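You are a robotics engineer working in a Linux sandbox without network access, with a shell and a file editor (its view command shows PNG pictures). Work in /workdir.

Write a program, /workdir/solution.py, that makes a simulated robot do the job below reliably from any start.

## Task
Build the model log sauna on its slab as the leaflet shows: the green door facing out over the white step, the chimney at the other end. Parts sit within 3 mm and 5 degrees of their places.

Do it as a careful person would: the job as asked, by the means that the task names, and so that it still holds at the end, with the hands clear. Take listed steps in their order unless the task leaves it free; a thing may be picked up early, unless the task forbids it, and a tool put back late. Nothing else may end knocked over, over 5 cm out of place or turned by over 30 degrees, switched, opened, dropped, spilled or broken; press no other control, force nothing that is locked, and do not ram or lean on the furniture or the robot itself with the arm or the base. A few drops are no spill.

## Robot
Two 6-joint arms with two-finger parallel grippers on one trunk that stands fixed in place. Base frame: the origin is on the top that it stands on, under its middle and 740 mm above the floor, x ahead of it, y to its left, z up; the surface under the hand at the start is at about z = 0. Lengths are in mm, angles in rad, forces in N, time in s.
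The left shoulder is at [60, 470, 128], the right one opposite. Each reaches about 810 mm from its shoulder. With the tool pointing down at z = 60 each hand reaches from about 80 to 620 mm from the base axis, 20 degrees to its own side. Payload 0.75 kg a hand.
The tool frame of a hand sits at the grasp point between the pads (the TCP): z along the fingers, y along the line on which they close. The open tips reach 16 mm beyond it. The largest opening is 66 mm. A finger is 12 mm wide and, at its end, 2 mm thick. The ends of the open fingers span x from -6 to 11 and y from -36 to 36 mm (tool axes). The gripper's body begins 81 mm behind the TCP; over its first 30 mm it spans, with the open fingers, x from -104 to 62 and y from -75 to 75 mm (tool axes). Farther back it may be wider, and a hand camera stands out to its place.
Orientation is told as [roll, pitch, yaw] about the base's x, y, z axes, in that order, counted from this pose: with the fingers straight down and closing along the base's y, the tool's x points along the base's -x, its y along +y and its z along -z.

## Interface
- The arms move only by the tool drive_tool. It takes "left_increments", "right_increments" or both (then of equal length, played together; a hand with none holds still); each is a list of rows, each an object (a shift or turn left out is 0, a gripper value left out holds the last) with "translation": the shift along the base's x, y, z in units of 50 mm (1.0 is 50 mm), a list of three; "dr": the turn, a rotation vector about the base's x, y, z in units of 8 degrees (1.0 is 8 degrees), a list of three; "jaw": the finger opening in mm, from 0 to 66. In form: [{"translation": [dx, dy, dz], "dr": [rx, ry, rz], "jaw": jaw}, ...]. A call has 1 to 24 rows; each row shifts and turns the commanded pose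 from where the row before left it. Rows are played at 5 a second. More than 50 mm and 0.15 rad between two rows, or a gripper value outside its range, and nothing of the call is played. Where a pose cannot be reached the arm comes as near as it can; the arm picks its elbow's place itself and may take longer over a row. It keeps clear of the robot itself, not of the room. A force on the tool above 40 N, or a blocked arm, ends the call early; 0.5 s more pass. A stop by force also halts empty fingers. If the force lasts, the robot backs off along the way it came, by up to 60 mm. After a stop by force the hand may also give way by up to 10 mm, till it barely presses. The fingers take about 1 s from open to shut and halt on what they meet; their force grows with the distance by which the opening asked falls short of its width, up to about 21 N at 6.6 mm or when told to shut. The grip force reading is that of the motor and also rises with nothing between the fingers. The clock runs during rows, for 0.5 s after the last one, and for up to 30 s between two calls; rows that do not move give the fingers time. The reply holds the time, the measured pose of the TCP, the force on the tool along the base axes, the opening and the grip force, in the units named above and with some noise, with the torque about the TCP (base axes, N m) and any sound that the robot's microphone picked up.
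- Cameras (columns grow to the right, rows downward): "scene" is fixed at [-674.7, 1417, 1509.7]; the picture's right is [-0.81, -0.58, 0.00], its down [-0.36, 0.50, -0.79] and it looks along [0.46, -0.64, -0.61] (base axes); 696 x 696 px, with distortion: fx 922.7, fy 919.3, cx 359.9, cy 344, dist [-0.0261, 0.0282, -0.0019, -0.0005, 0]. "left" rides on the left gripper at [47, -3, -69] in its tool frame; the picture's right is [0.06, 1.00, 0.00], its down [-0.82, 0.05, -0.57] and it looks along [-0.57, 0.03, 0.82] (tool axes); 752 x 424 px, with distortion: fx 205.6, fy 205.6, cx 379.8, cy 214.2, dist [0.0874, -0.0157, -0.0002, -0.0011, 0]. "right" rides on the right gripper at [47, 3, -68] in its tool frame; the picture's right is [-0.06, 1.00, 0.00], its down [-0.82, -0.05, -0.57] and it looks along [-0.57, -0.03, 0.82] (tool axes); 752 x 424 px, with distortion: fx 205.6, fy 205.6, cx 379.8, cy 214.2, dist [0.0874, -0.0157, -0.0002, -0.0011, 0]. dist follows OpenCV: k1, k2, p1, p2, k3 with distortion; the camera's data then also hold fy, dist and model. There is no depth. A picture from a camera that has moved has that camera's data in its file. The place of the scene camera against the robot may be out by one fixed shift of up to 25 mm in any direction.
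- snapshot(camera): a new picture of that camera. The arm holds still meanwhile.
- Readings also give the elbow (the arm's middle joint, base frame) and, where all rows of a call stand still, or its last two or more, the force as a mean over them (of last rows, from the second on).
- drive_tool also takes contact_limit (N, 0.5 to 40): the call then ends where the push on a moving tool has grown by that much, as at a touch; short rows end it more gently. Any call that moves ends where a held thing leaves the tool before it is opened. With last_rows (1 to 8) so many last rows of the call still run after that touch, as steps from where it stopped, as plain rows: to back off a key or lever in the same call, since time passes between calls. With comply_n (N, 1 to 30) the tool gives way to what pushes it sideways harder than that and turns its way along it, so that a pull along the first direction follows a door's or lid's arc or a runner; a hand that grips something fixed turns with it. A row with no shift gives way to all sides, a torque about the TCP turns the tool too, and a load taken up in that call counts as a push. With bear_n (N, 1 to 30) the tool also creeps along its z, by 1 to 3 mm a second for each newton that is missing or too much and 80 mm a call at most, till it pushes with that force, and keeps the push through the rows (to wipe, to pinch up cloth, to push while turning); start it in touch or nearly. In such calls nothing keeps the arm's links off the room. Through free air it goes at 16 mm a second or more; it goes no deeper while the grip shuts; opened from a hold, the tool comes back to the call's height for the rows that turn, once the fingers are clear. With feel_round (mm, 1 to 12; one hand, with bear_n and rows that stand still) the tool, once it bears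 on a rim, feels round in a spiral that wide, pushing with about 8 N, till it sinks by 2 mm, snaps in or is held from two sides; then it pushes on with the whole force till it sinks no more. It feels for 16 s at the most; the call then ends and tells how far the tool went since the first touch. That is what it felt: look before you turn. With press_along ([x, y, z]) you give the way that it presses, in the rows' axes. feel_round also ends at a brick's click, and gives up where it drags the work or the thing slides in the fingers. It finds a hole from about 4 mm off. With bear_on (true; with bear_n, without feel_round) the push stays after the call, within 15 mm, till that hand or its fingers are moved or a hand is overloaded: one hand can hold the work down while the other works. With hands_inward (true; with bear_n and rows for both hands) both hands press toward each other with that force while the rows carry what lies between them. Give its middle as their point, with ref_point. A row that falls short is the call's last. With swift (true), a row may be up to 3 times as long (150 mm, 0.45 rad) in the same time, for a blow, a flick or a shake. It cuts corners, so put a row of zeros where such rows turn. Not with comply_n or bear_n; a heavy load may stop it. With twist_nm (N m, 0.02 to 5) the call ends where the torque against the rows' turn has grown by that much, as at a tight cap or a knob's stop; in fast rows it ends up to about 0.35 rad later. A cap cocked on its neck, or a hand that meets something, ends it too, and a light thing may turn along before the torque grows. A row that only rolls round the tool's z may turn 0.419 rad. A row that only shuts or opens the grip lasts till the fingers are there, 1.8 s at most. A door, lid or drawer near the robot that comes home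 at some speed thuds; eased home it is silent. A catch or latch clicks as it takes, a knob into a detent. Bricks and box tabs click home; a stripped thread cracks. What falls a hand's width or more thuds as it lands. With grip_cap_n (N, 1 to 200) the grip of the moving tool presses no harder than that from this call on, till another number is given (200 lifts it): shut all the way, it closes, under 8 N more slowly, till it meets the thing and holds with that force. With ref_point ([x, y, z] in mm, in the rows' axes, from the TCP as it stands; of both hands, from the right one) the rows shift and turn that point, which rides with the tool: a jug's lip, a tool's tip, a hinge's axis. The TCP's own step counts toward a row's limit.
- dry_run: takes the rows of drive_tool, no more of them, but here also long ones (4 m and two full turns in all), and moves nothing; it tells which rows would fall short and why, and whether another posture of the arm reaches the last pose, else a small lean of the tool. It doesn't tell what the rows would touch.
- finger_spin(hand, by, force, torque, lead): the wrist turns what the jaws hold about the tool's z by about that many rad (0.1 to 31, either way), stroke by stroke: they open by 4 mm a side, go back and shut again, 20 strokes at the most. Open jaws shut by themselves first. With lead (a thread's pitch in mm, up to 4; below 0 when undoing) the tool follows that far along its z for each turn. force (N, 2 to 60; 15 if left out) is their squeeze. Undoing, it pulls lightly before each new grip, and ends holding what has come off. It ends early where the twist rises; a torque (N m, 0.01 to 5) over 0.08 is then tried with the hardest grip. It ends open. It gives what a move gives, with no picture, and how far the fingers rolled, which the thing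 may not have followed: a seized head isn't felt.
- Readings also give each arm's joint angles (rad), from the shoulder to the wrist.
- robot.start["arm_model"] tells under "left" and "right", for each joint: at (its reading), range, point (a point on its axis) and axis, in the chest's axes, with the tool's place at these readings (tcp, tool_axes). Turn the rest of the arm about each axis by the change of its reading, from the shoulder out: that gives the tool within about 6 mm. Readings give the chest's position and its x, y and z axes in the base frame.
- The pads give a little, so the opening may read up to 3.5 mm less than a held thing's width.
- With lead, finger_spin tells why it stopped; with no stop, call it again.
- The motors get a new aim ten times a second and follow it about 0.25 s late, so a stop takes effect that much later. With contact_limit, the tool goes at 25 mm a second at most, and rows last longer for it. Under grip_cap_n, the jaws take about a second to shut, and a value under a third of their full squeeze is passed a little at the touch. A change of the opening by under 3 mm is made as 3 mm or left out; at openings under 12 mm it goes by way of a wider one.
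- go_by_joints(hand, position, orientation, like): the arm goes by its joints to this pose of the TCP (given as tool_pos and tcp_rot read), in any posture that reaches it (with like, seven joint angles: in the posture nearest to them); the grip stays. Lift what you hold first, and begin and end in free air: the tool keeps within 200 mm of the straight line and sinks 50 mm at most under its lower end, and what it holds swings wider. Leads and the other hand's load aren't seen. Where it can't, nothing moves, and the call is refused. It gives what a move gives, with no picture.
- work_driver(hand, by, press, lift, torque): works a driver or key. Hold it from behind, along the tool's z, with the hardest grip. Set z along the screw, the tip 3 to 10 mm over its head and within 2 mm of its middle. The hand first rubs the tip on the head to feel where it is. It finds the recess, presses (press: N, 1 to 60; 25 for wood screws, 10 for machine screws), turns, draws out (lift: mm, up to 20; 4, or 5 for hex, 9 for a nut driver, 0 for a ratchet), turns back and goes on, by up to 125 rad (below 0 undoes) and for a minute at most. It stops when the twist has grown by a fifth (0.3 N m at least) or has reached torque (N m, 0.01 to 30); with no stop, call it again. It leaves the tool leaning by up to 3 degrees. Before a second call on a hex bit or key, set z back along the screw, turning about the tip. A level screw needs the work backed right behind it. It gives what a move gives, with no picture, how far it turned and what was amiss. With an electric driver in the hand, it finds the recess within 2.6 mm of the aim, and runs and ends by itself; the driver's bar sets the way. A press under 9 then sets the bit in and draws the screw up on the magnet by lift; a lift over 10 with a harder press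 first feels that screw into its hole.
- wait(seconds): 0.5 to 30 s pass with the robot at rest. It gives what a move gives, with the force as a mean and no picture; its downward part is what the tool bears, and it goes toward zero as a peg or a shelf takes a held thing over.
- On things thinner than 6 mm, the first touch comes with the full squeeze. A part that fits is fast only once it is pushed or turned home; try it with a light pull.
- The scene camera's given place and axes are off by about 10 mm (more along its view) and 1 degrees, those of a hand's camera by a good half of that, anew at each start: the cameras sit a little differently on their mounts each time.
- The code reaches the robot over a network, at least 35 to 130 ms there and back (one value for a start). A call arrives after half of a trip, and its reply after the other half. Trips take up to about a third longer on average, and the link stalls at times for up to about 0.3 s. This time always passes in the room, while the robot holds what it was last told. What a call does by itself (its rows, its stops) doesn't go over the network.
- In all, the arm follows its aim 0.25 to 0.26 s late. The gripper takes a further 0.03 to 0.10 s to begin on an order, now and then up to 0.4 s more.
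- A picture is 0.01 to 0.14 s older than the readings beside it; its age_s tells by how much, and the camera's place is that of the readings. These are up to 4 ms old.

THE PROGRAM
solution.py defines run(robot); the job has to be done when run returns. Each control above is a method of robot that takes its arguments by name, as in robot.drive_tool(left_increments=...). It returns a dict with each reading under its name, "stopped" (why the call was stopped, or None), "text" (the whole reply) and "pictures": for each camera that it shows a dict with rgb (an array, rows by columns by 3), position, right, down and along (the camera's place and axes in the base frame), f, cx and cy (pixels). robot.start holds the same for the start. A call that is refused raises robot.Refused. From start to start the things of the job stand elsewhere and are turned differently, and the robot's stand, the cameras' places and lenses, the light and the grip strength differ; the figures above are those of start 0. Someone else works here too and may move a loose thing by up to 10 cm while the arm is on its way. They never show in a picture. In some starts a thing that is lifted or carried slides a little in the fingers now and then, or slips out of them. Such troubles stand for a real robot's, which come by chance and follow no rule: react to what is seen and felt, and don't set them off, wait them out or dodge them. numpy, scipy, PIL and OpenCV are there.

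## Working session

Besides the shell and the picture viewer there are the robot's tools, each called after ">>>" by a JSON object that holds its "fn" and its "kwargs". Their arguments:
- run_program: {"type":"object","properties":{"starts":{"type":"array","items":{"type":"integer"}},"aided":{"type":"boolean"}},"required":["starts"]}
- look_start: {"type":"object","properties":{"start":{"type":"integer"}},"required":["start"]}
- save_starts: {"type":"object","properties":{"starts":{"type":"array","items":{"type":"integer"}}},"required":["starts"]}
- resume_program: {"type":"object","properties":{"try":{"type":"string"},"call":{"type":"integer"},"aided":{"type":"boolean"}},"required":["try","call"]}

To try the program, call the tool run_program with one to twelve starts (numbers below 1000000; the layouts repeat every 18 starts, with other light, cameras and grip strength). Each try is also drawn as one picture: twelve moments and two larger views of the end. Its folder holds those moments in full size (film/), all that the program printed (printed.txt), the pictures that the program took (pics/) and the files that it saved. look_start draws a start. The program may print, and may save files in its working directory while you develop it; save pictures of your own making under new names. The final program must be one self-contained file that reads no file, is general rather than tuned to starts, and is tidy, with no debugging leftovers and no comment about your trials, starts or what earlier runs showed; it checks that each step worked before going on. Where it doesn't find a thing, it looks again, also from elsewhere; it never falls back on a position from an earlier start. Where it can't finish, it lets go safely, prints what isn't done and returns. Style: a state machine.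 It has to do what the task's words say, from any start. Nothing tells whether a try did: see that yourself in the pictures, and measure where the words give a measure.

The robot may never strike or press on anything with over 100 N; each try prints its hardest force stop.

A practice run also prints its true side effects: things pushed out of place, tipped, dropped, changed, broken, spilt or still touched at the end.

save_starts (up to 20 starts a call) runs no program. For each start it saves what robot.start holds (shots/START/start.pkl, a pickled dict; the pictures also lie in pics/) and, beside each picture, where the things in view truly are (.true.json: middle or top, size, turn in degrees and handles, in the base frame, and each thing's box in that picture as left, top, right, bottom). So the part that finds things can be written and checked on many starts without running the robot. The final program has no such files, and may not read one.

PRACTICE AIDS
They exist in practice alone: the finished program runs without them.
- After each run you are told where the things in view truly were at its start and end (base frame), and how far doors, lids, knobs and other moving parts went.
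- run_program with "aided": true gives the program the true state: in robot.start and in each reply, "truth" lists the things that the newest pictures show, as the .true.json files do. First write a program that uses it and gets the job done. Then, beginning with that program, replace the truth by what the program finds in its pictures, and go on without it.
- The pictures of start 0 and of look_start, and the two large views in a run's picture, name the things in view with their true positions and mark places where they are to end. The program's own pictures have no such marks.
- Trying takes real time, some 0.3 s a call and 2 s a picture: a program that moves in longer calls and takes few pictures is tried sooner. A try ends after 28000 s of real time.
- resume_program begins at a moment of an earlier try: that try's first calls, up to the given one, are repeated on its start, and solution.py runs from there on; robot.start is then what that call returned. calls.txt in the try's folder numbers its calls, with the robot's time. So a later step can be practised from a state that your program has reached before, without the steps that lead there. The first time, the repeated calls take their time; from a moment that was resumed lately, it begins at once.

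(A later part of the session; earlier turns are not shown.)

```bash
cd /workdir && cat src/c_*.py src/d_*.py src/e_*.py
```

```text
# ---------------------------------------------------------------- outlines in pictures

# Each material's brightness, red-to-green and green-to-blue ratio, as logarithms.
COLOURS = np.array([(4.85, .18, .29), (4.4, .38, .33), (5.2, .12, .25), (5.06, .12, .25), (4.7, .12, .25), (4.4, -.06, -.14), (5.4, 0, -.02),
                    (4.4, -.55, .3), (4.65, 0, -.02), (4.1, .6, .15), (5.1, 0, 0), (4.1, 0, 0), (3.4, .03, .05)])
TO_COLOUR = np.array([(1 / 3, 1 / 3, 1 / 3), (1, -1, 0), (0, 1, -1)])
SHADING = np.diag([.6, .04, .06]) ** 2 + np.outer([0, .045, .075], [0, .045, .075])
BLACK_LEVEL = 12.


class Lens:
    def __init__(self, picture):
        self.focal, self.centre = np.array([picture['f'], picture['fy']]), np.array([picture['cx'], picture['cy']])
        self.dist, self.size = np.array(picture['dist'], float), np.array(picture['rgb'].shape[1::-1])
        matrix = np.array([[self.focal[0], 0, self.centre[0]], [0, self.focal[1], self.centre[1]], [0, 0, 1]])
        grid = np.stack(np.meshgrid(*[np.arange(1.5, n, 4) for n in self.size]), -1)
        until = (cv2.TERM_CRITERIA_COUNT, 50, 0)
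        plane = cv2.undistortPointsIter(grid.reshape(-1, 1, 2), matrix, self.dist, None, None, until).reshape(grid.shape)
        self.rays = np.dstack([plane, np.ones(grid.shape[:2])])
        self.widest = (plane ** 2).sum(-1).max()

    def project(self, points):
        """Pixels of points in the camera's frame; far off the picture for those it cannot see."""
        x, y = np.moveaxis(points[..., :2] / np.maximum(points[..., 2:], 1e-6), -1, 0)
        k1, k2, p1, p2, k3 = self.dist
        r2 = x * x + y * y
        gain = 1 + r2 * (k1 + r2 * (k2 + r2 * k3))
        bent = np.stack([x * gain + 2 * p1 * x * y + p2 * (r2 + 2 * x * x), y * gain + p1 * (r2 + 2 * y * y) + 2 * p2 * x * y], -1)
        return np.where((r2 < self.widest)[..., None], bent * self.focal + self.centre, -1e4)


def sample(image, pixels, border=0):
    """The image's values at any pixels, and the border value outside it."""
    listed = pixels.reshape(-1, 2).astype(np.float32)
    padded = np.resize(listed, (len(listed) // 512 + 1, 512, 2))
    values = cv2.remap(image, padded, None, cv2.INTER_LINEAR, borderValue=(border,) * 4)
    return values.reshape(-1, *image.shape[2:])[:len(listed)].reshape(pixels.shape[:-1] + image.shape[2:])


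def cast(scene, rays):
    """First hit of each ray among the (shape, pose in the camera's frame) of a scene."""
    depth, material = np.full(len(rays), np.inf), np.full(len(rays), TABLE)
    normal, index = np.zeros((len(rays), 3)), np.full(len(rays), -1)
    for k, (shape, T) in enumerate(scene):
        d, m, n = shape.cast(inv(T)[:3, 3], rays @ T[:3, :3])
        hit = d < depth
        depth[hit], material[hit], normal[hit], index[hit] = d[hit], m[hit], n[hit] @ T[:3, :3].T, k
    return depth, material, normal, index


class Outline:
    """Points on the visible edges of some members of a scene, and the materials on both sides."""

    def __init__(self, lens, clear, scene, members, spacing=5.):
        columns = []
        for k in members:
            shape, T = scene[k]
            a, b = shape.points[shape.ends.T]
            facing = np.einsum('efk,ek->ef', shape.normals, inv(T)[:3, 3] - a) > 0
            edges = np.flatnonzero((facing[:, 0] != facing[:, 1]) | (facing[:, 0] & shape.sharp))
            length = np.linalg.norm(b - a, axis=1)[edges]
            counts = np.where(length > 2.4, np.ceil(length / 1.2), 0).astype(int)
            edge = np.repeat(edges, counts)
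            share = np.concatenate([np.zeros(0)] + [(np.arange(n) + 0.5) / n for n in counts])
            local = a[edge] + share[:, None] * (b - a)[edge]
            columns.append((np.full(len(edge), k), edge, share, local, apply(T, local), unit(b - a)[edge] @ T[:3, :3].T))
        self.member, self.edge, self.share, self.local, self.point, self.along = map(np.concatenate, zip(*columns))
        self.pixel = lens.project(self.point)
        self.tangent = (lens.project(self.point + 0.05 * self.along) - self.pixel) / 0.05
        stride = 1.2 * np.linalg.norm(self.tangent, axis=1)
        seen = (self.pixel > 0).all(1) & (self.pixel < lens.size - 1).all(1) & (stride > 0.15) & (stride < 100)
        travelled = np.cumsum(np.where(seen, stride, 0)) // spacing
        self.keep(seen & (np.diff(travelled, prepend=-1) > 0))
        self.keep(sample(clear, self.pixel) > 0.99)
        self.tangent = unit(self.tangent)
        self.normal = self.tangent[:, ::-1] * (1, -1)
        across = unit(np.cross(self.point, self.along))
        rate = ((lens.project(self.point + 0.05 * across) - self.pixel) * self.normal).sum(1) / 0.05
        rate = np.where(abs(rate) > 1e-3, rate, 1e-3)[:, None]
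        self.across, self.sight = across / rate, across * rate
        sides = [cast(scene, self.point + s * 0.04 * self.across) for s in (-1, 1)]
        depth, self.material, normal, index = (np.stack(pair, 1) for pair in zip(*sides))
        distance = np.linalg.norm(self.point, axis=1)
        behind = (depth.clip(0, 9) - 1) * distance[:, None]
        near = np.minimum(behind[:, 0], behind[:, 1])
        self.step = abs(behind[:, 0] - behind[:, 1]) > 3
        differ = self.step | (self.material[:, 0] != self.material[:, 1]) | ((normal[:, 0] * normal[:, 1]).sum(1) < 0.65)
        own = ((index == self.member[:, None]) & (behind < 9)).any(1)
        self.keep((near > -1.5) & own & differ)

    def keep(self, chosen):
        vars(self).update({name: column[chosen] for name, column in vars(self).items()})

    def responses(self, image, clear, reach):
        """Edge strength along each point's normal, in steps of one pixel: as a change from one material to the other, and of brightness alone."""
        offsets = np.arange(-reach - 3, reach + 4)
        line = self.pixel[:, None] + offsets[:, None] * self.normal[:, None]
        profile = sum(sample(image, line + t * self.tangent[:, None], 100) for t in (-1.5, 0, 1.5)) / 3
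        slope = profile[:, 2:] - profile[:, :-2]
        level = (profile[:, 2:] + profile[:, :-2]) / 2
        faint = (self.material[:, 0] == self.material[:, 1]) | (np.isin(self.material.max(1), (PALE, PALE_NOTCH)) & (self.material.min(1) == TABLE))
        change = np.where(faint[:, None], 0, COLOURS[self.material[:, 1]] - COLOURS[self.material[:, 0]])
        axis = change @ np.linalg.inv(SHADING)
        axes = np.stack([axis / ((axis * change).sum(1, keepdims=True) + 1e-9), np.outer(np.where(faint, 2.5, 1.4), (1, 0, 0))]) @ TO_COLOUR
        strength = np.einsum('nkc,anc->ank', slope / level, axes)
        strength[1] = abs(strength[1])
        free = sample(clear, line) > 0.99
        return slope, level, axes, faint, np.where(free[:, 2:] & free[:, :-2], strength, 0)

    def match(self, image, clear, reach):
        """Finds each point's edge within its reach (pixels): sets its miss, its weight and its plane of sight."""
        reach = np.broadcast_to(reach, len(self.point))[:, None]
        widest = int(np.ceil(reach.max(initial=1)))
        slope, level, axes, faint, strengths = self.responses(image, clear, widest)
        strength = strengths.max(0)
        offsets, rows = np.arange(-widest, widest + 1), np.arange(len(strength))
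        inner = strength[:, 2:-2]
        peaks = inner.clip(0, 1) * (inner >= strength[:, 1:-3]) * (inner >= strength[:, 3:-1]) * (abs(offsets) <= reach + 0.5)
        best = (peaks * np.exp(-0.5 * (offsets / (0.8 * reach)) ** 2)).argmax(1)
        window = slope[rows[:, None], best[:, None] + np.arange(5)] / level[rows, best + 2][:, None]
        fine = np.einsum('nkc,nc->nk', window, axes[strengths[:, rows, best + 2].argmax(0), rows])
        fine *= np.sign(fine[:, 2:3])
        top = fine[:, 1:4].argmax(1) + 1
        left, middle, right = (fine[rows, top + k] for k in (-1, 0, 1))
        vertex = (0.5 * (left - right) / np.minimum(left - 2 * middle + right, -1e-6)).clip(-0.7, 0.7)
        self.offset = offsets[best] + top - 2 + vertex
        self.worth = np.where(faint, 0.3, 1)
        self.weight = ((peaks[rows, best] - 0.1) / 0.2).clip(0, 1) * self.worth
        sight = unit(np.cross(self.point + self.offset[:, None] * self.across, self.along))
        self.sight = sight / (sight * self.across).sum(1, keepdims=True)
        self.miss = (self.sight * self.point).sum(1)

    def slopes(self):
        """How each point's miss changes as its thing steps along and about the camera's axes."""
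        return np.c_[self.sight, np.cross(self.point, self.sight)]


# ---------------------------------------------------------------- arm kinematics

JOINTS = [0, 1, 3, 4, 5, 6]
DOWN = np.diag([-1., 1., -1., 1.])


class Chain:
    """Kinematics of one arm, taken from the robot's own description of it."""

    def __init__(self, start, side):
        model = start['arm_model'][side]
        chest = pose(start['chest position'])
        axes, points = unit(np.array(model['axis'])[JOINTS]), apply(chest, np.array(model['point'])[JOINTS])
        self.limits = np.array(model['range'])[JOINTS]
        T, zero_axes, zero_points = np.eye(4), [], []
        for axis, point, angle in zip(axes, points, np.array(model['at'])[JOINTS]):
            zero_axes.append(T[:3, :3] @ axis)
            zero_points.append(apply(T, point))
            T = T @ pose(point) @ pose(turn=-angle * axis) @ pose(-point)
        self.sign = np.round(np.sum(zero_axes, axis=1))
        self.shoulder = zero_points[1].round()
        self.upper = (zero_points[2] - self.shoulder) * (1, 0, 1)
        self.fore = np.linalg.norm(zero_points[4] - zero_points[2])
        self.hand = np.linalg.norm(apply(chest, model['tcp']) - points[4])

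    def frames(self, q):
        """The frame of each joint and, last, of the tool."""
        T, frames = np.eye(4), []
        offsets = [self.shoulder, (0, 0, 0), self.upper, (0, 0, self.fore), (0, 0, 0), (0, 0, 0)]
        for offset, axis, angle in zip(offsets, np.eye(3)[[2, 1, 1, 2, 1, 2]], q * self.sign):
            T = T @ pose(offset, axis * angle)
            frames.append(T)
        return frames + [T @ pose((0, 0, self.hand))]

    def tool(self, q):
        return self.frames(q)[-1]

    def jacobian(self, q):
        """The tool's step, in its own frame, for a turn of each joint."""
        *joints, tool = self.frames(q)
        return np.array([adjoint(inv(tool) @ T)[:, 3 + k] * s for T, k, s in zip(joints, (2, 1, 1, 2, 1, 2), self.sign)]).T

    def slack(self, T):
        """How far the wrist could still be stretched out at this tool pose."""
        return np.linalg.norm(self.upper) + self.fore - np.linalg.norm(T[:3, 3] - self.hand * T[:3, 2] - self.shoulder)

    def solve(self, T):
        """Joint angles, elbow up, that reach the pose or come nearest to it."""
        wrist = T[:3, 3] - self.hand * T[:3, 2] - self.shoulder
        upper, far = np.linalg.norm(self.upper), np.linalg.norm(wrist)
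        heading, lean = np.arctan2(wrist[1], wrist[0]), np.arctan2(np.hypot(*wrist[:2]), wrist[2])
        first = lean - np.arccos(np.clip((far ** 2 + upper ** 2 - self.fore ** 2) / (2 * far * upper), -1, 1))
        second = lean + np.arccos(np.clip((far ** 2 - upper ** 2 + self.fore ** 2) / (2 * far * self.fore), -1, 1))
        M = (pose(turn=(0, 0, heading)) @ pose(turn=(0, second, 0)))[:3, :3].T @ T[:3, :3]
        shoulder = first - np.arctan2(self.upper[0], self.upper[2])
        return self.sign * [heading, shoulder, second - shoulder, np.arctan2(M[1, 2], M[0, 2]),
                            np.arccos(np.clip(M[2, 2], -1, 1)), np.arctan2(M[2, 1], -M[2, 0])]


def read_tool(reply, side):
    return pose(reply[side + '_tool_pos'], Rotation.from_euler('xyz', reply[side + '_tcp_rot']).as_matrix()) @ DOWN


# ---------------------------------------------------------------- moving an arm

PLAY = np.array([4.5, 12, 6, 1.5, 1.5, 4]) / 1000      # how far each joint trails its command, rad
SCATTER = np.array([.7, 2, 3, 2.5, 2.5, 3]) / 1000     # how exactly it makes a small step, rad
SLIP = np.array([1.4, 2.5, 3.5, 4, 4, 4]) / 1000     # a joint that has moved this far is sliding, rad
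OPEN = 66.
# Points of the hand, in the tool's frame, and how far the robot keeps each of them from the arm's own foot.
BULK = np.array([(x, s * y, z, keep) for x, y, z, keep in ((1, 37, -65, 160), (-130, 45, -112, 95), (119, 27, -73, 73)) for s in (-1, 1)])


class Stopped(Exception):
    """A move ended early: the tool met something or lost what it held."""


def between(A, B, share):
    """The pose that lies this share of the straight way from A to B."""
    turn = pose(turn=share * rotvec(B @ inv(A)))[:3, :3]
    return pose(A[:3, 3] + share * (B[:3, 3] - A[:3, 3]), turn @ A[:3, :3])


def gap(A, B):
    """Shift and turn from A to B along the world's axes."""
    return np.r_[B[:3, 3] - A[:3, 3], rotvec(B @ inv(A))]


def raised(T, height):
    return pose((0, 0, height)) @ T


class Arm:
    """One arm. Poses are true poses in the world; the errors of its readings are learnt from pictures."""

    def __init__(self, robot, side):
        self.robot, self.side, self.sign = robot, side, 1 if side == 'left' else -1
        self.chain = Chain(robot.start, side)
        self.aim = read_tool(robot.start, side)
        self.errors, self.lead, self.troubles = np.zeros(23), np.zeros(6), []
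        self.take(robot.start)

    def take(self, reply):
        self.q = self.chain.solve(read_tool(reply, self.side))
        self.width = reply[self.side + '_gripper_width']

    def ends(self):
        """The errors at the shoulder and at the tool."""
        shoulder = pose(self.chain.shoulder)
        return shoulder @ nudge(np.r_[self.errors[6:11], 0]) @ inv(shoulder), nudge(self.errors[11:17] + self.errors[17:])

    def tool(self, q=None):
        base, tip = self.ends()
        return base @ self.chain.tool((self.q if q is None else q) + self.errors[:6]) @ tip

    def sensitivity(self, q):
        """The tool's step, in its own frame, for a change of each error."""
        at_shoulder = adjoint(inv(self.tool(q)) @ pose(self.chain.shoulder))[:, :5]
        return np.hstack([self.chain.jacobian(q + self.errors[:6]), at_shoulder, np.eye(6), np.eye(6)])

    def joints(self, T):
        base, tip = self.ends()
        return self.chain.solve(inv(base) @ T @ inv(tip)) - self.errors[:6]

    def command(self, q):
        """About the command that holds the joints at these angles: the farther out the tool is, the lower it hangs."""
        T = self.chain.tool(q)
        return raised(T, 0.035 * self.radius(T) - 13)

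    def slack(self, T):
        """Reach to spare at this pose, both for the true arm and for its command."""
        base, tip = self.ends()
        return min(self.chain.slack(inv(base) @ T @ inv(tip)), self.chain.slack(self.command(self.joints(T))))

    def foot_room(self, T):
        """How much nearer to the arm's own foot the hand could come."""
        points = apply(self.command(self.joints(T)), BULK[:, :3])
        return (np.linalg.norm(points - (*self.chain.shoulder[:2], 11), axis=1) - BULK[:, 3]).min()

    def overreach(self, T):
        """By how much (mm) a pose would have to come nearer to be reached with ease."""
        bend = self.chain.solve(self.command(self.joints(T)))[4]
        return max(0, 5 - self.slack(T), 60 * (bend + 0.06 - self.chain.limits[4, 1]))

    def radius(self, T):
        return np.linalg.norm(T[:2, 3] - self.chain.shoulder[:2])

    def drawn_in(self, T, by):
        return pose(np.r_[unit(self.chain.shoulder[:2] - T[:2, 3]) * max(by, 0), 0]) @ T

    def within_reach(self, T):
        for _ in range(12):
            excess = self.overreach(T)
            if not excess:
                break
            T = self.drawn_in(T, excess + 2)
        return T

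    def drive(self, aims, jaw=None, still=0, **options):
        """Plays commanded poses, cut into rows that the robot accepts."""
        rows, q, aimed = [], self.q, self.chain.solve(self.aim)
        for A, B in zip([self.aim] + aims, aims):
            step = gap(A, B)
            count = int(max(np.linalg.norm(step[:3]) / 45, np.linalg.norm(step[3:]) / 0.14)) + 1
            rows += [dict(translation=(step[:3] / 50 / count).tolist(), dr=(step[3:] / np.radians(8) / count).tolist())] * count
        rows += [dict(translation=[0, 0, 0])] * still
        if jaw is not None:
            rows[0] = dict(rows[0], jaw=float(jaw))
        self.aim = aims[-1] if aims else self.aim
        for first in range(0, len(rows), 24):
            reply = self.robot.drive_tool(**{self.side + '_increments': rows[first:first + 24]}, **options)
            self.take(reply)
            if reply['stopped']:
                self.aim, self.lead = read_tool(reply, self.side), np.zeros(6)
                raise Stopped(reply['stopped'])
            if 'out of reach' in reply['text']:
                self.aim, self.lead = self.command(self.q), np.zeros(6)
                return
        moved = self.q - q
        self.lead = self.lead + self.chain.solve(self.aim) - aimed - moved
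        sliding = np.where(abs(moved) > 0.02, 1, np.sign(moved) == np.sign(self.lead)) * abs(moved) > SLIP
        self.lead = np.where(sliding, np.sign(moved) * PLAY, self.lead)

    def travel(self, poses, **options):
        """A long, quick move; it ends within about a centimetre."""
        drift = gap(self.command(self.q), self.aim)[:3]
        self.aim = pose(drift.clip(-7, 7) - drift) @ self.aim
        self.drive([self.command(self.joints(T)) for T in poses], **options)
        self.lead = self.lead / 2

    def must_be_near(self, T, distance):
        if np.linalg.norm(gap(self.tool(), T) * (1, 1, 1, 150, 150, 150)) > distance:
            raise Stopped('the arm did not get there')

    def aims_for(self, steps):
        """Commands for these joint steps from here; each begins by taking up the joints' play."""
        heading = np.sign(steps[-1])
        onward = heading * np.maximum(PLAY - heading * self.lead, np.where(abs(steps[-1]) < SLIP, SLIP / 2, 0))
        way = np.where(heading != 0, onward, self.lead.clip(-0.6 * PLAY, 0.6 * PLAY) - self.lead)
        return [self.chain.tool(self.chain.solve(self.aim) + way + step) for step in steps]

    def glide(self, T, stride=12., **options):
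        """A short, straight move; it ends within a few millimetres."""
        here = self.tool()
        count = int(np.linalg.norm(gap(here, T)[:3]) / stride) + 1
        self.drive(self.aims_for([self.joints(between(here, T, (k + 1) / count)) - self.q for k in range(count)]), **options)

    def settle(self, T, within, point=(0, 0, 0), tries=12):
        """Brings a point of the tool to its place in T, within (x, y, z, roll, pitch, yaw); tells whether it got there."""
        for _ in range(tries):
            self.must_be_near(T, 35)
            here = self.tool() @ pose(point)
            miss = gap(here, T @ pose(point)) / within
            if abs(miss).max() < 1:
                return True
            J = adjoint(pose(turn=here[:3, :3]) @ pose(-np.array(point))) @ self.chain.jacobian(self.q) / np.c_[within]
            self.drive(self.aims_for([self.best_step(J, miss)]))
        return False

    def best_step(self, J, miss):
        """Of the steps that would end within bounds, the one likely to leave the least miss; joints that are not needed stay still."""
        choices = []
        for used in list(itertools.product((False, True), repeat=6))[1:]:
            step, used = np.zeros(6), np.array(used)
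            step[used] = np.linalg.lstsq(J[:, used], miss, rcond=None)[0]
            scatter = used * (SCATTER + 0.1 * (PLAY - np.sign(step) * self.lead).clip(0) + 0.03 * abs(step))
            left = J @ step - miss
            choices.append((abs(left).max() > 0.85, (left ** 2).sum() + ((J * scatter) ** 2).sum(), step.tolist()))
        return np.array(min(choices)[2])

    def above(self, T, height):
        """The pose from which the shoulder alone lowers the tool by this height into T."""
        return self.tool(self.joints(T) - self.dip(T, height))

    def dip(self, T, height):
        return np.eye(6)[1] * height / self.radius(T)

    def lower(self, height):
        """Lowers the tool by the shoulder alone, so that the other joints stay where friction holds them."""
        count, sag = int(abs(height) / 4) + 1, self.chain.solve(self.aim) - self.q - self.lead
        self.drive(self.aims_for([self.dip(self.tool(), height * (k + 1) / count) for k in range(count)]))
        self.lead = self.chain.solve(self.aim) - self.q - sag

    def jaws(self, width):
        self.drive([], jaw=width, still=2)
```

```bash
cd /workdir && cat src/f_*.py src/g_*.py
```

```text
# ---------------------------------------------------------------- what is known of the world

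def spread(shift, lift, tilt, turn):
    """Standard deviations of a pose, from mm (level, up) and degrees (tilt, turn)."""
    return np.r_[shift, shift, lift, np.radians([tilt, tilt, turn])]


ARM_SPREAD = np.r_[np.radians([1.2, .6, .8, 2.5, 2.5, 2.5]), 6, 6, 2, np.radians([.3, .3]), spread(1, 1.2, .25, .1)]
VIEW_SPREAD = spread(.6, .6, .2, .15)
MOUNT_SPREAD = np.r_[3.5, 3.5, 7, .007, .007, .007]
FITS = 0.52                                            # the least share of a thing's edges that must be found


class Camera:
    """A hand camera. Its true place on the gripper is found from the fingers' outline."""

    def __init__(self, robot, arm):
        picture = robot.start['pictures'][arm.side]
        U, _, V = np.linalg.svd(np.c_[picture['right'], picture['down'], picture['along']])
        self.robot, self.arm, self.lens, self.masks = robot, arm, Lens(picture), {}
        self.mount = inv(read_tool(robot.start, arm.side)) @ pose(picture['position'], U @ V)

    def calibrate(self, views):
        """Takes views at one opening: only the fingers are dark in nearly all of them."""
        red = np.percentile([view.rgb[..., 0] for view in views], 80, axis=0).astype(np.float32)
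        red = cv2.resize(red, None, fx=3, fy=3, interpolation=cv2.INTER_CUBIC)
        dark = red < np.percentile(red, [15, 70]).mean() + 4
        distance = (distance_transform_edt(~dark) - distance_transform_edt(dark)) / 3
        rim = np.vstack([np.linspace(*FINGER_RIM[edge], count + 2)[1:-1] for edge, count in (([1, 0], 12), ([1, 2], 5), ([3, 4], 12))])
        rim = np.vstack([(rim + (0, views[0].width / 2, 0)) * (1, s, 1) for s in (-1, 1)])

        def misses(step):
            pixels = self.lens.project(apply(inv(self.mount @ nudge(step * MOUNT_SPREAD)), rim))
            return np.r_[map_coordinates(distance, 3 * pixels.T[::-1] + 1, order=1, mode='nearest'), step]

        guesses = [np.r_[shift, 0, 0, 0] for shift in itertools.product(np.arange(-3.5, 3.6, 0.7), repeat=3)]
        best = least_squares(misses, min(guesses, key=lambda step: abs(misses(step)).clip(0, 8).sum()), loss='soft_l1')
        self.mount, self.masks = self.mount @ nudge(best.x * MOUNT_SPREAD), {}

    def clear(self, width):
        """1 where the fingers leave the view free."""
        width = 2 * int(width / 2)
        if width not in self.masks:
            fingers = [(shape, inv(self.mount) @ pose((0, s * width / 2, 0))) for shape, s in zip(FINGERS, (-1, 1))]
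            free = np.isinf(cast(fingers, self.lens.rays.reshape(-1, 3))[0]).reshape(self.lens.rays.shape[:2])
            free = cv2.resize(free.astype(np.float32), tuple(self.lens.size)) > 0.5
            self.masks[width] = cv2.erode(free.astype(np.float32), np.ones((5, 5)))
        return self.masks[width]

    def sight(self, tool, width, points):
        """How well points show from this tool pose, leaving other things aside: 1 for all of them from 100 mm."""
        points = apply(inv(tool @ self.mount), points)
        return (sample(self.clear(width), self.lens.project(points)) * 100 / np.linalg.norm(points, axis=1)).mean()

    def shoot(self):
        self.arm.take(self.robot.wait(seconds=0.5))
        return View(self, self.robot.snapshot(camera=self.arm.side)['pictures'][self.arm.side]['rgb'])


class View:
    """A picture with the state of the arm that took it."""

    def __init__(self, camera, rgb):
        self.camera, self.arm, self.lens = camera, camera.arm, camera.lens
        self.rgb, self.q, self.width = rgb, camera.arm.q, camera.arm.width

    def image(self):
        return self.rgb.astype(np.float32) + BLACK_LEVEL

    def clear(self):
        return self.camera.clear(self.width)

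    def pose(self):
        return self.arm.tool(self.q) @ self.camera.mount

    def sight(self, points):
        return self.camera.sight(self.arm.tool(self.q), self.width, points)


class Body:
    """A thing. Its pose is kept against its parent: the table (None), the slab or an arm."""

    def __init__(self, kind):
        self.parent = self.local = self.goal = None
        self.become(kind)

    def become(self, kind):
        self.kind, self.shape = kind, SHAPES[kind]
        return self

    def pose(self):
        if isinstance(self.parent, Arm):
            return self.parent.tool() @ self.local
        return self.parent.pose() @ self.local if self.parent else self.local

    def roll(self):
        return roll_of(self.pose()) if self.kind in LOGS else 0

    def stance(self):
        """The pose by which the thing is gripped: a log counts as upright, however far it has rolled."""
        return rolled(self.pose(), -self.roll())

    def points(self):
        return apply(self.pose(), self.shape.wires)


class Tally:
    """Edge points found and expected: those that fix a thing along x, along y and in turn, those of its mark, and all."""

    def __init__(self, sums):
        shares = sums[:, 0] / (sums[:, 1] + 1e-9)
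        self.sums, self.score, self.mark = sums, (shares[:3].min() + shares[4]) / 2, shares[3]
        self.found, self.seen = sums[4]
        self.net = 2 * self.found - self.seen


class World:
    """The poses of all things and the errors of both arms, with their joint covariance."""

    def __init__(self, arms):
        self.arms = arms
        self.slab, self.leaflet, self.probe = Body('slab'), Body('leaflet'), Body('long')
        self.parts = [Body(kind) for kind, count in KIT.items() for _ in range(count)]
        owners = arms + [self.slab, self.leaflet, self.probe] + self.parts
        ends = np.cumsum([0] + [len(owner.errors) if owner in arms else 6 for owner in owners])
        self.rows = {owner: np.arange(a, b) for owner, a, b in zip(owners, ends, ends[1:])}
        self.cov = np.zeros((ends[-1], ends[-1]))
        for arm in arms:
            self.doubt(self.rows[arm][:-6], ARM_SPREAD)

    def known(self):
        return [body for body in [self.slab, self.leaflet, self.probe] + self.parts if body.local is not None]

    def scene(self, without=None):
        return [(body.shape, body.pose()) for body in self.known() if body is not without]

    def doubt(self, rows, deviations):
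        self.cov[rows], self.cov[:, rows] = 0, 0
        self.cov[rows, rows] = deviations ** 2

    def put(self, body, local, deviations, parent=None):
        body.parent, body.local = parent, local
        self.doubt(self.rows[body], deviations)

    def loosen(self, body, deviations):
        """Allows for a move of the thing, by so much along and about its parent's axes."""
        J = adjoint(inv(body.local)) * deviations
        self.cov[np.ix_(self.rows[body], self.rows[body])] += J @ J.T

    def state(self):
        return [arm.errors for arm in self.arms], [(body, body.local) for body in self.known()], self.cov.copy()

    def restore(self, state, step=None):
        """Goes back to a state, and on from there by a step."""
        step = np.zeros(len(self.cov)) if step is None else step
        for arm, errors in zip(self.arms, state[0]):
            arm.errors = errors + step[self.rows[arm]]
        for body, local in state[1]:
            body.local = local @ nudge(step[self.rows[body]])
        self.cov = state[2].copy()

    def trace(self, view, members):
        """The members' outline in a view, and the function that gives its slopes against the whole state."""
        eye = inv(view.pose())
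        bodies = self.known()
        poses = [eye @ body.pose() for body in bodies]
        outline = Outline(view.lens, view.clear(), [(body.shape, T) for body, T in zip(bodies, poses)], [bodies.index(m) for m in members])
        outline.body = np.array(bodies, object)[outline.member]
        by_arm = adjoint(inv(view.camera.mount)) @ view.arm.sensitivity(view.q)

        def slopes():
            J, in_camera = np.zeros((len(outline.point), len(self.cov))), outline.slopes()
            for body in members:
                own = np.flatnonzero(outline.body == body)
                J[np.ix_(own, self.rows[body])] = in_camera[own] @ adjoint(eye @ body.pose())
                if body.parent is self.slab:
                    J[np.ix_(own, self.rows[self.slab])] = in_camera[own] @ adjoint(eye @ self.slab.pose())
                if body.parent is not view.arm:
                    J[np.ix_(own, self.rows[view.arm])] = -in_camera[own] @ by_arm
            return J
        return outline, slopes

    def fit(self, view, members, widest=30.):
        """Updates all that is known from the members' edges in a view. Gives a tally for each of them."""
        view.arm.errors = np.r_[view.arm.errors[:-6], np.zeros(6)]
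        self.doubt(self.rows[view.arm][-6:], VIEW_SPREAD)
        before, image, step = self.state(), view.image(), np.zeros(len(self.cov))
        share, rounds_left = 1., 2
        while rounds_left:
            outline, slopes = self.trace(view, members)
            J = slopes()
            reach = (share * np.minimum(2.5 * np.sqrt(((J @ self.cov) * J).sum(1).clip(0)), widest)).clip(2.5)
            outline.match(image, view.clear(), reach)
            J, scale = slopes(), np.maximum(0.7, reach / 3)
            weight = outline.weight / (scale ** 2 + outline.miss ** 2) / 6
            H = J.T @ (J * weight[:, None])
            after = np.linalg.solve(np.eye(len(H)) + self.cov @ H, self.cov)
            step = after @ (H @ step - J.T @ (weight * outline.miss))
            self.restore(before, step)
            share, rounds_left = share * 0.65, rounds_left - (reach.max(initial=0) < 3)
        self.cov = (after + after.T) / 2
        self.outline = outline
        counts = np.c_[outline.weight * (abs(outline.miss) < 2), outline.worth]
        tallies = {}
        for body in members:
            own, marked = outline.body == body, (outline.material == MARKS.get(body.kind)).any(1)
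            tallies[body] = Tally(np.c_[J[:, self.rows[body][[0, 1, 5]]] ** 2, own & marked, own].T @ counts)
        return tallies

    def check(self, view, members, needed=FITS, widest=30.):
        """Like fit, but learns nothing from members that do not fit; they are left out and returned."""
        state, strays = self.state(), []
        while members:
            tallies = self.fit(view, members, widest)
            worst = min(members, key=lambda body: tallies[body].score if tallies[body].seen > 15 else 1)
            if tallies[worst].seen <= 15 or tallies[worst].score >= needed:
                break
            self.restore(state)
            strays.append(worst)
            members = [body for body in members if body is not worst]
        return strays
# ---------------------------------------------------------------- finding things

CELL = 2.5
GRID = np.stack(np.meshgrid(np.arange(-60, 800, CELL), np.arange(-760, 760, CELL), indexing='ij'), -1)
ROBOT_FEET = [((x, s * 470), radius, height) for s in (-1, 1) for x, radius, height in ((60, 108, 25), (-50, 70, 70), (60, 60, 170))]
ROBOT_FEET.append(((0, 0), 55, 400))

# For each tint: the height at which it is sought, the materials that show it, and its kinds with the yaws (degrees) that it cannot tell apart.
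Tint = namedtuple('Tint', 'height materials kinds')
TINTS = dict(grey=Tint(12, (SLATE, WHITE, SHINGLE, STONE), dict(leaflet=[0], slab=[0, 90, 180, 270], roof=[0, 90, 180, 270])),
             brick=Tint(18, (BRICK,), dict(chimney=[0, 30, 60])),
             wood=Tint(12, (WOOD, GREEN, BRICK), dict(door=[0, 180], gable=[0], long=[0], short=[0])),
             pale=Tint(12, (PALE, PALE_NOTCH, PALE_END, WHITE), dict(beam=[0])))
TINT_OF = {kind: name for name, tint in TINTS.items() for kind in tint.kinds}
ROLLS = dict(long=(0, 90, 45, -45), short=(0, 90, 45, -45), beam=(0, 90, 45, -45), door=(0, 90, -90, 45, -45), chimney=(0, 180))
GUESSED = dict(leaflet=(15, .1, .2, 3), slab=(12, .1, .05, 3), roof=(8, .1, .2, 3), chimney=(5, .1, .2, 12))
STARTS = [flat(0, y, 0, yaw) for y, yaw in ((0, 0), (5, .07), (-5, -.07), (5, -.07), (-5, .07))]
VOXEL = 4.


def on_table(points):
    inside = (points[..., 0] > -50) & (points[..., 0] < 750) & (abs(points[..., 1]) < 720)
    for middle, radius, _ in ROBOT_FEET:
        inside &= np.linalg.norm(points[..., :2] - middle, axis=-1) > radius
    return inside


def ramp(value, low, high):
    return ((value - low) / (high - low)).clip(0, 1)


def tinted(view, tint, scene):
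    """For each pixel: how much it shows a tint, judged against the table's colour; whether that can be judged;
    whether the scene has something there; whether that is of the tint; and how far away it is."""
    eye, rays = view.pose(), view.lens.rays
    depth, material, _, _ = cast([(shape, inv(eye) @ T) for shape, T in scene], rays.reshape(-1, 3))
    layers = np.stack([np.isfinite(depth), np.isin(material, TINTS[tint].materials), depth.clip(0, 5000)], -1)
    layers = cv2.resize(layers.reshape(rays.shape).astype(np.float32), tuple(view.lens.size))
    covered, explained, depth = layers[..., 0] > 0.1, layers[..., 1] > 0.1, layers[..., 2]
    rays = rays @ eye[:3, :3].T
    table = on_table(eye[:3, 3] - rays * eye[2, 3] / np.minimum(rays[..., 2:], -1e-3)) & (view.clear() > covered)[1::4, 1::4]
    if table.sum() < 200:
        return 0 * depth, 0 * depth, covered, explained, depth
    colour = np.log(cv2.GaussianBlur(view.image(), (0, 0), 0.8)) @ TO_COLOUR.T.astype(np.float32)
    light, red, yellow = np.moveaxis(colour - np.median(colour[1::4, 1::4][table], 0), -1, 0)
    red = red - 0.55 * yellow
    if tint == 'pale':
        value = ramp(light - cv2.GaussianBlur(light, (0, 0), 10), 0, 0.15) * ramp(abs(red), 0.1, 0.05) * ramp(yellow, -0.25, -0.18)
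    else:
        value = dict(grey=ramp(yellow, -0.1, -0.2), brick=ramp(red, 0.24, 0.36),
                     wood=np.maximum(ramp(red, 0.04, 0.1), ramp(red, -0.1, -0.2)))[tint]
    return value.astype(np.float32), view.clear(), covered, explained, depth


def tint_map(views, tint, scene):
    """A top view of a tint where the scene leaves the table free; steep and near views count most."""
    height = TINTS[tint].height
    plane, total = np.dstack([GRID, np.full(GRID.shape[:2], height)]), np.zeros(GRID.shape[:2] + (2,))
    for view in views:
        value, judged, covered, _, _ = tinted(view, tint, scene)
        eye, free = view.pose(), judged * ~covered
        points = apply(inv(eye), plane)
        weight = (300 * (eye[2, 3] - height) / (points ** 2).sum(-1)) ** 4
        total += sample(np.dstack([value * free, free]), view.lens.project(points)) * weight[..., None]
    return (total[..., 0] + 4e-4) / (total[..., 1] + 1e-3) * on_table(GRID)


def stencil(shape, yaw):
    """Weights that give 1 on a map that shows just the shape's footprint, and 0 on an even one."""
    half = (shape.high - shape.low)[:2] / 2
    apart = np.maximum(7, 0.1 * half)
    count = int(np.linalg.norm(half + apart + 5) / CELL)
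    cells = np.stack(np.meshgrid(*[np.arange(-count, count + 1) * CELL] * 2, indexing='ij'), -1) @ flat(0, 0, 0, yaw)[:2, :2]
    beyond = abs(cells) - half
    inside = ramp(beyond.max(-1), 0, -CELL)
    rims = [ramp(abs(beyond[..., k] - apart[k]), 5, 2.5) * (beyond[..., 1 - k] < 0) for k in (0, 1)]
    return (inside / inside.sum() - sum(rim / rim.sum() for rim in rims) / 2).astype(np.float32)


def peaks(image, shape, count):
    """The best matches of a shape's footprint on a map, as (response, pose)."""
    yaws = np.radians(np.arange(-90, 90, 5))
    responses = np.array([cv2.filter2D(image.astype(np.float32), -1, stencil(shape, yaw), borderType=cv2.BORDER_CONSTANT) for yaw in yaws])
    best, found = responses.max(0), []
    for _ in range(count):
        cell = np.unravel_index(best.argmax(), best.shape)
        found.append((best[cell], flat(*GRID[cell], 0, yaws[responses[:, cell[0], cell[1]].argmax()])))
        offset = (GRID - GRID[cell]) @ found[-1][1][:2, :2]
        best[(abs(offset) < np.maximum(0.4 * (shape.high - shape.low)[:2], 20)).all(-1)] = 0
    return [(response, T) for response, T in found if response > 0.25]


def try_pose(world, views, body, T):
    """Puts a thing at a guessed pose and fits it to the views that show it best."""
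    world.put(body, T, spread(*GUESSED.get(body.kind, (4, .1, .2, 2.5))))
    best = sorted(views, key=lambda view: -view.sight(body.points()))[:3]
    return Tally(sum(world.fit(view, [body])[body].sums for view in best))


def trials(world, views, kind, T):
    """Tallies and poses of fits that start at a guess and, if that leaves doubt, beside it. Nothing is learnt from them."""
    probe, state = world.probe.become(kind), world.state()
    for start in STARTS:
        tally, fitted = try_pose(world, views, probe, T @ start), probe.local
        probe.local = None
        world.restore(state)
        yield tally, fitted
        if tally.score > 0.72 or (start is STARTS[0] and tally.score < 0.35):
            break


def resting(shape):
    """The pose in which a shape stands on the table with its middle over the origin."""
    return pose(-np.r_[shape.middle[:2], shape.low[2]])


def clash(shape, T, body):
    """Whether a shape at this pose would share its place with a thing."""
    D = inv(body.pose()) @ T
    return max(body.shape.depth(apply(D, shape.middle)), shape.depth(apply(inv(D), body.shape.middle))) > -2


def find(world, views, missing, needed=FITS):
    """Seeks the missing things, upright on the table, in what the known things leave unexplained. Enters those it finds."""
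    for tint, (_, _, kinds) in TINTS.items():
        wanted = [body for body in missing if body.kind in kinds]
        if not wanted:
            continue
        image, guesses = tint_map(views, tint, world.scene()), []
        for kind in {body.kind for body in wanted}:
            for (response, T), yaw in itertools.product(peaks(image, SHAPES[kind], len(wanted) + 2), np.radians(kinds[kind])):
                guesses += [(2 * tally.score + response + (tally.mark - 0.5) * (kind in MARKS), kind, fitted)
                            for tally, fitted in trials(world, views, kind, T @ flat(0, 0, 0, yaw) @ resting(SHAPES[kind]))
                            if tally.score > needed and tally.seen > 20]
        for _, kind, T in sorted(guesses, key=lambda guess: -guess[0]):
            body = next((body for body in wanted if body.kind == kind and body.local is None), None)
            if body and not any(clash(body.shape, T, other) for other in world.known()):
                try_pose(world, views, body, T)


def clues(world, views, kinds):
    """The points on the table that look most like parts of these kinds and that no known thing explains."""
    found = [peak for kind in kinds for peak in peaks(tint_map(views, TINT_OF[kind], world.scene()), SHAPES[kind], 2)]
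    return [apply(T, (0, 0, 12)) for _, T in sorted(found, key=lambda peak: -peak[0])[:3]]


def evidence(views, tint, scene, points):
    """How much the views speak for an unknown thing of a tint at each point, from -1 to 1."""
    total = 0
    for view in views:
        value, judged, _, explained, depth = tinted(view, tint, scene)
        seen = apply(inv(view.pose()), points)
        pixels = view.lens.project(seen)
        total += sample(np.minimum(2 * value - 1, ~explained) * judged, pixels) * (seen[..., 2] < sample(depth, pixels))
    return total / len(views)


def lookalikes(kind, T):
    """T and the other poses in which a kind of part would fill about the same space."""
    middle = SHAPES[kind].middle
    return [T @ rolled(flat(*middle, yaw), roll) @ pose(-middle)
            for roll in np.radians(ROLLS.get(kind, [0])) for yaw in np.radians(TINTS[TINT_OF[kind]].kinds[kind])]


def tumbled(views, kind, scene, centre, count=4000):
    """Guesses for a part that lies near a point in any way: a random search narrows down on the pose that covers the most evidence."""
    shape, chance, corner = SHAPES[kind], np.random.default_rng(0), np.r_[centre[:2] - 200, 0]
    field = gaussian_filter(evidence(views, TINT_OF[kind], scene, corner + VOXEL * np.moveaxis(np.indices((100, 100, 50)), 0, -1)), 1)
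    inner = chance.uniform(shape.low, shape.high, (2000, 3))
    inner = inner[shape.depth(inner) > 0][:100] - shape.middle
    odds = field.clip(0).ravel().astype(float) ** 3 + 1e-9
    places = VOXEL * np.transpose(np.unravel_index(chance.choice(odds.size, count, p=odds / odds.sum()), field.shape))
    turns = Rotation.from_quat(chance.normal(size=(count, 4)))
    for scale in np.geomspace(1, 0.05, 25):
        places = places + 15 * scale * chance.normal(size=(count, 3))
        turns = Rotation.from_rotvec(0.3 * scale * chance.normal(size=(count, 3))) * turns
        points = places[:, None] + inner @ turns.inv().as_matrix()
        scores = map_coordinates(field, points.T / VOXEL, order=1, cval=-1).mean(0)
        best = scores.argsort()[-count // 10:].repeat(10)
        places, turns = places[best], turns[best]
    T = pose(corner + places[-1], turns[-1].as_matrix()) @ pose(-shape.middle)
    return lookalikes(kind, rolled(T, -roll_of(T) * (kind in LOGS))) if scores.max() > 0.1 else []
```

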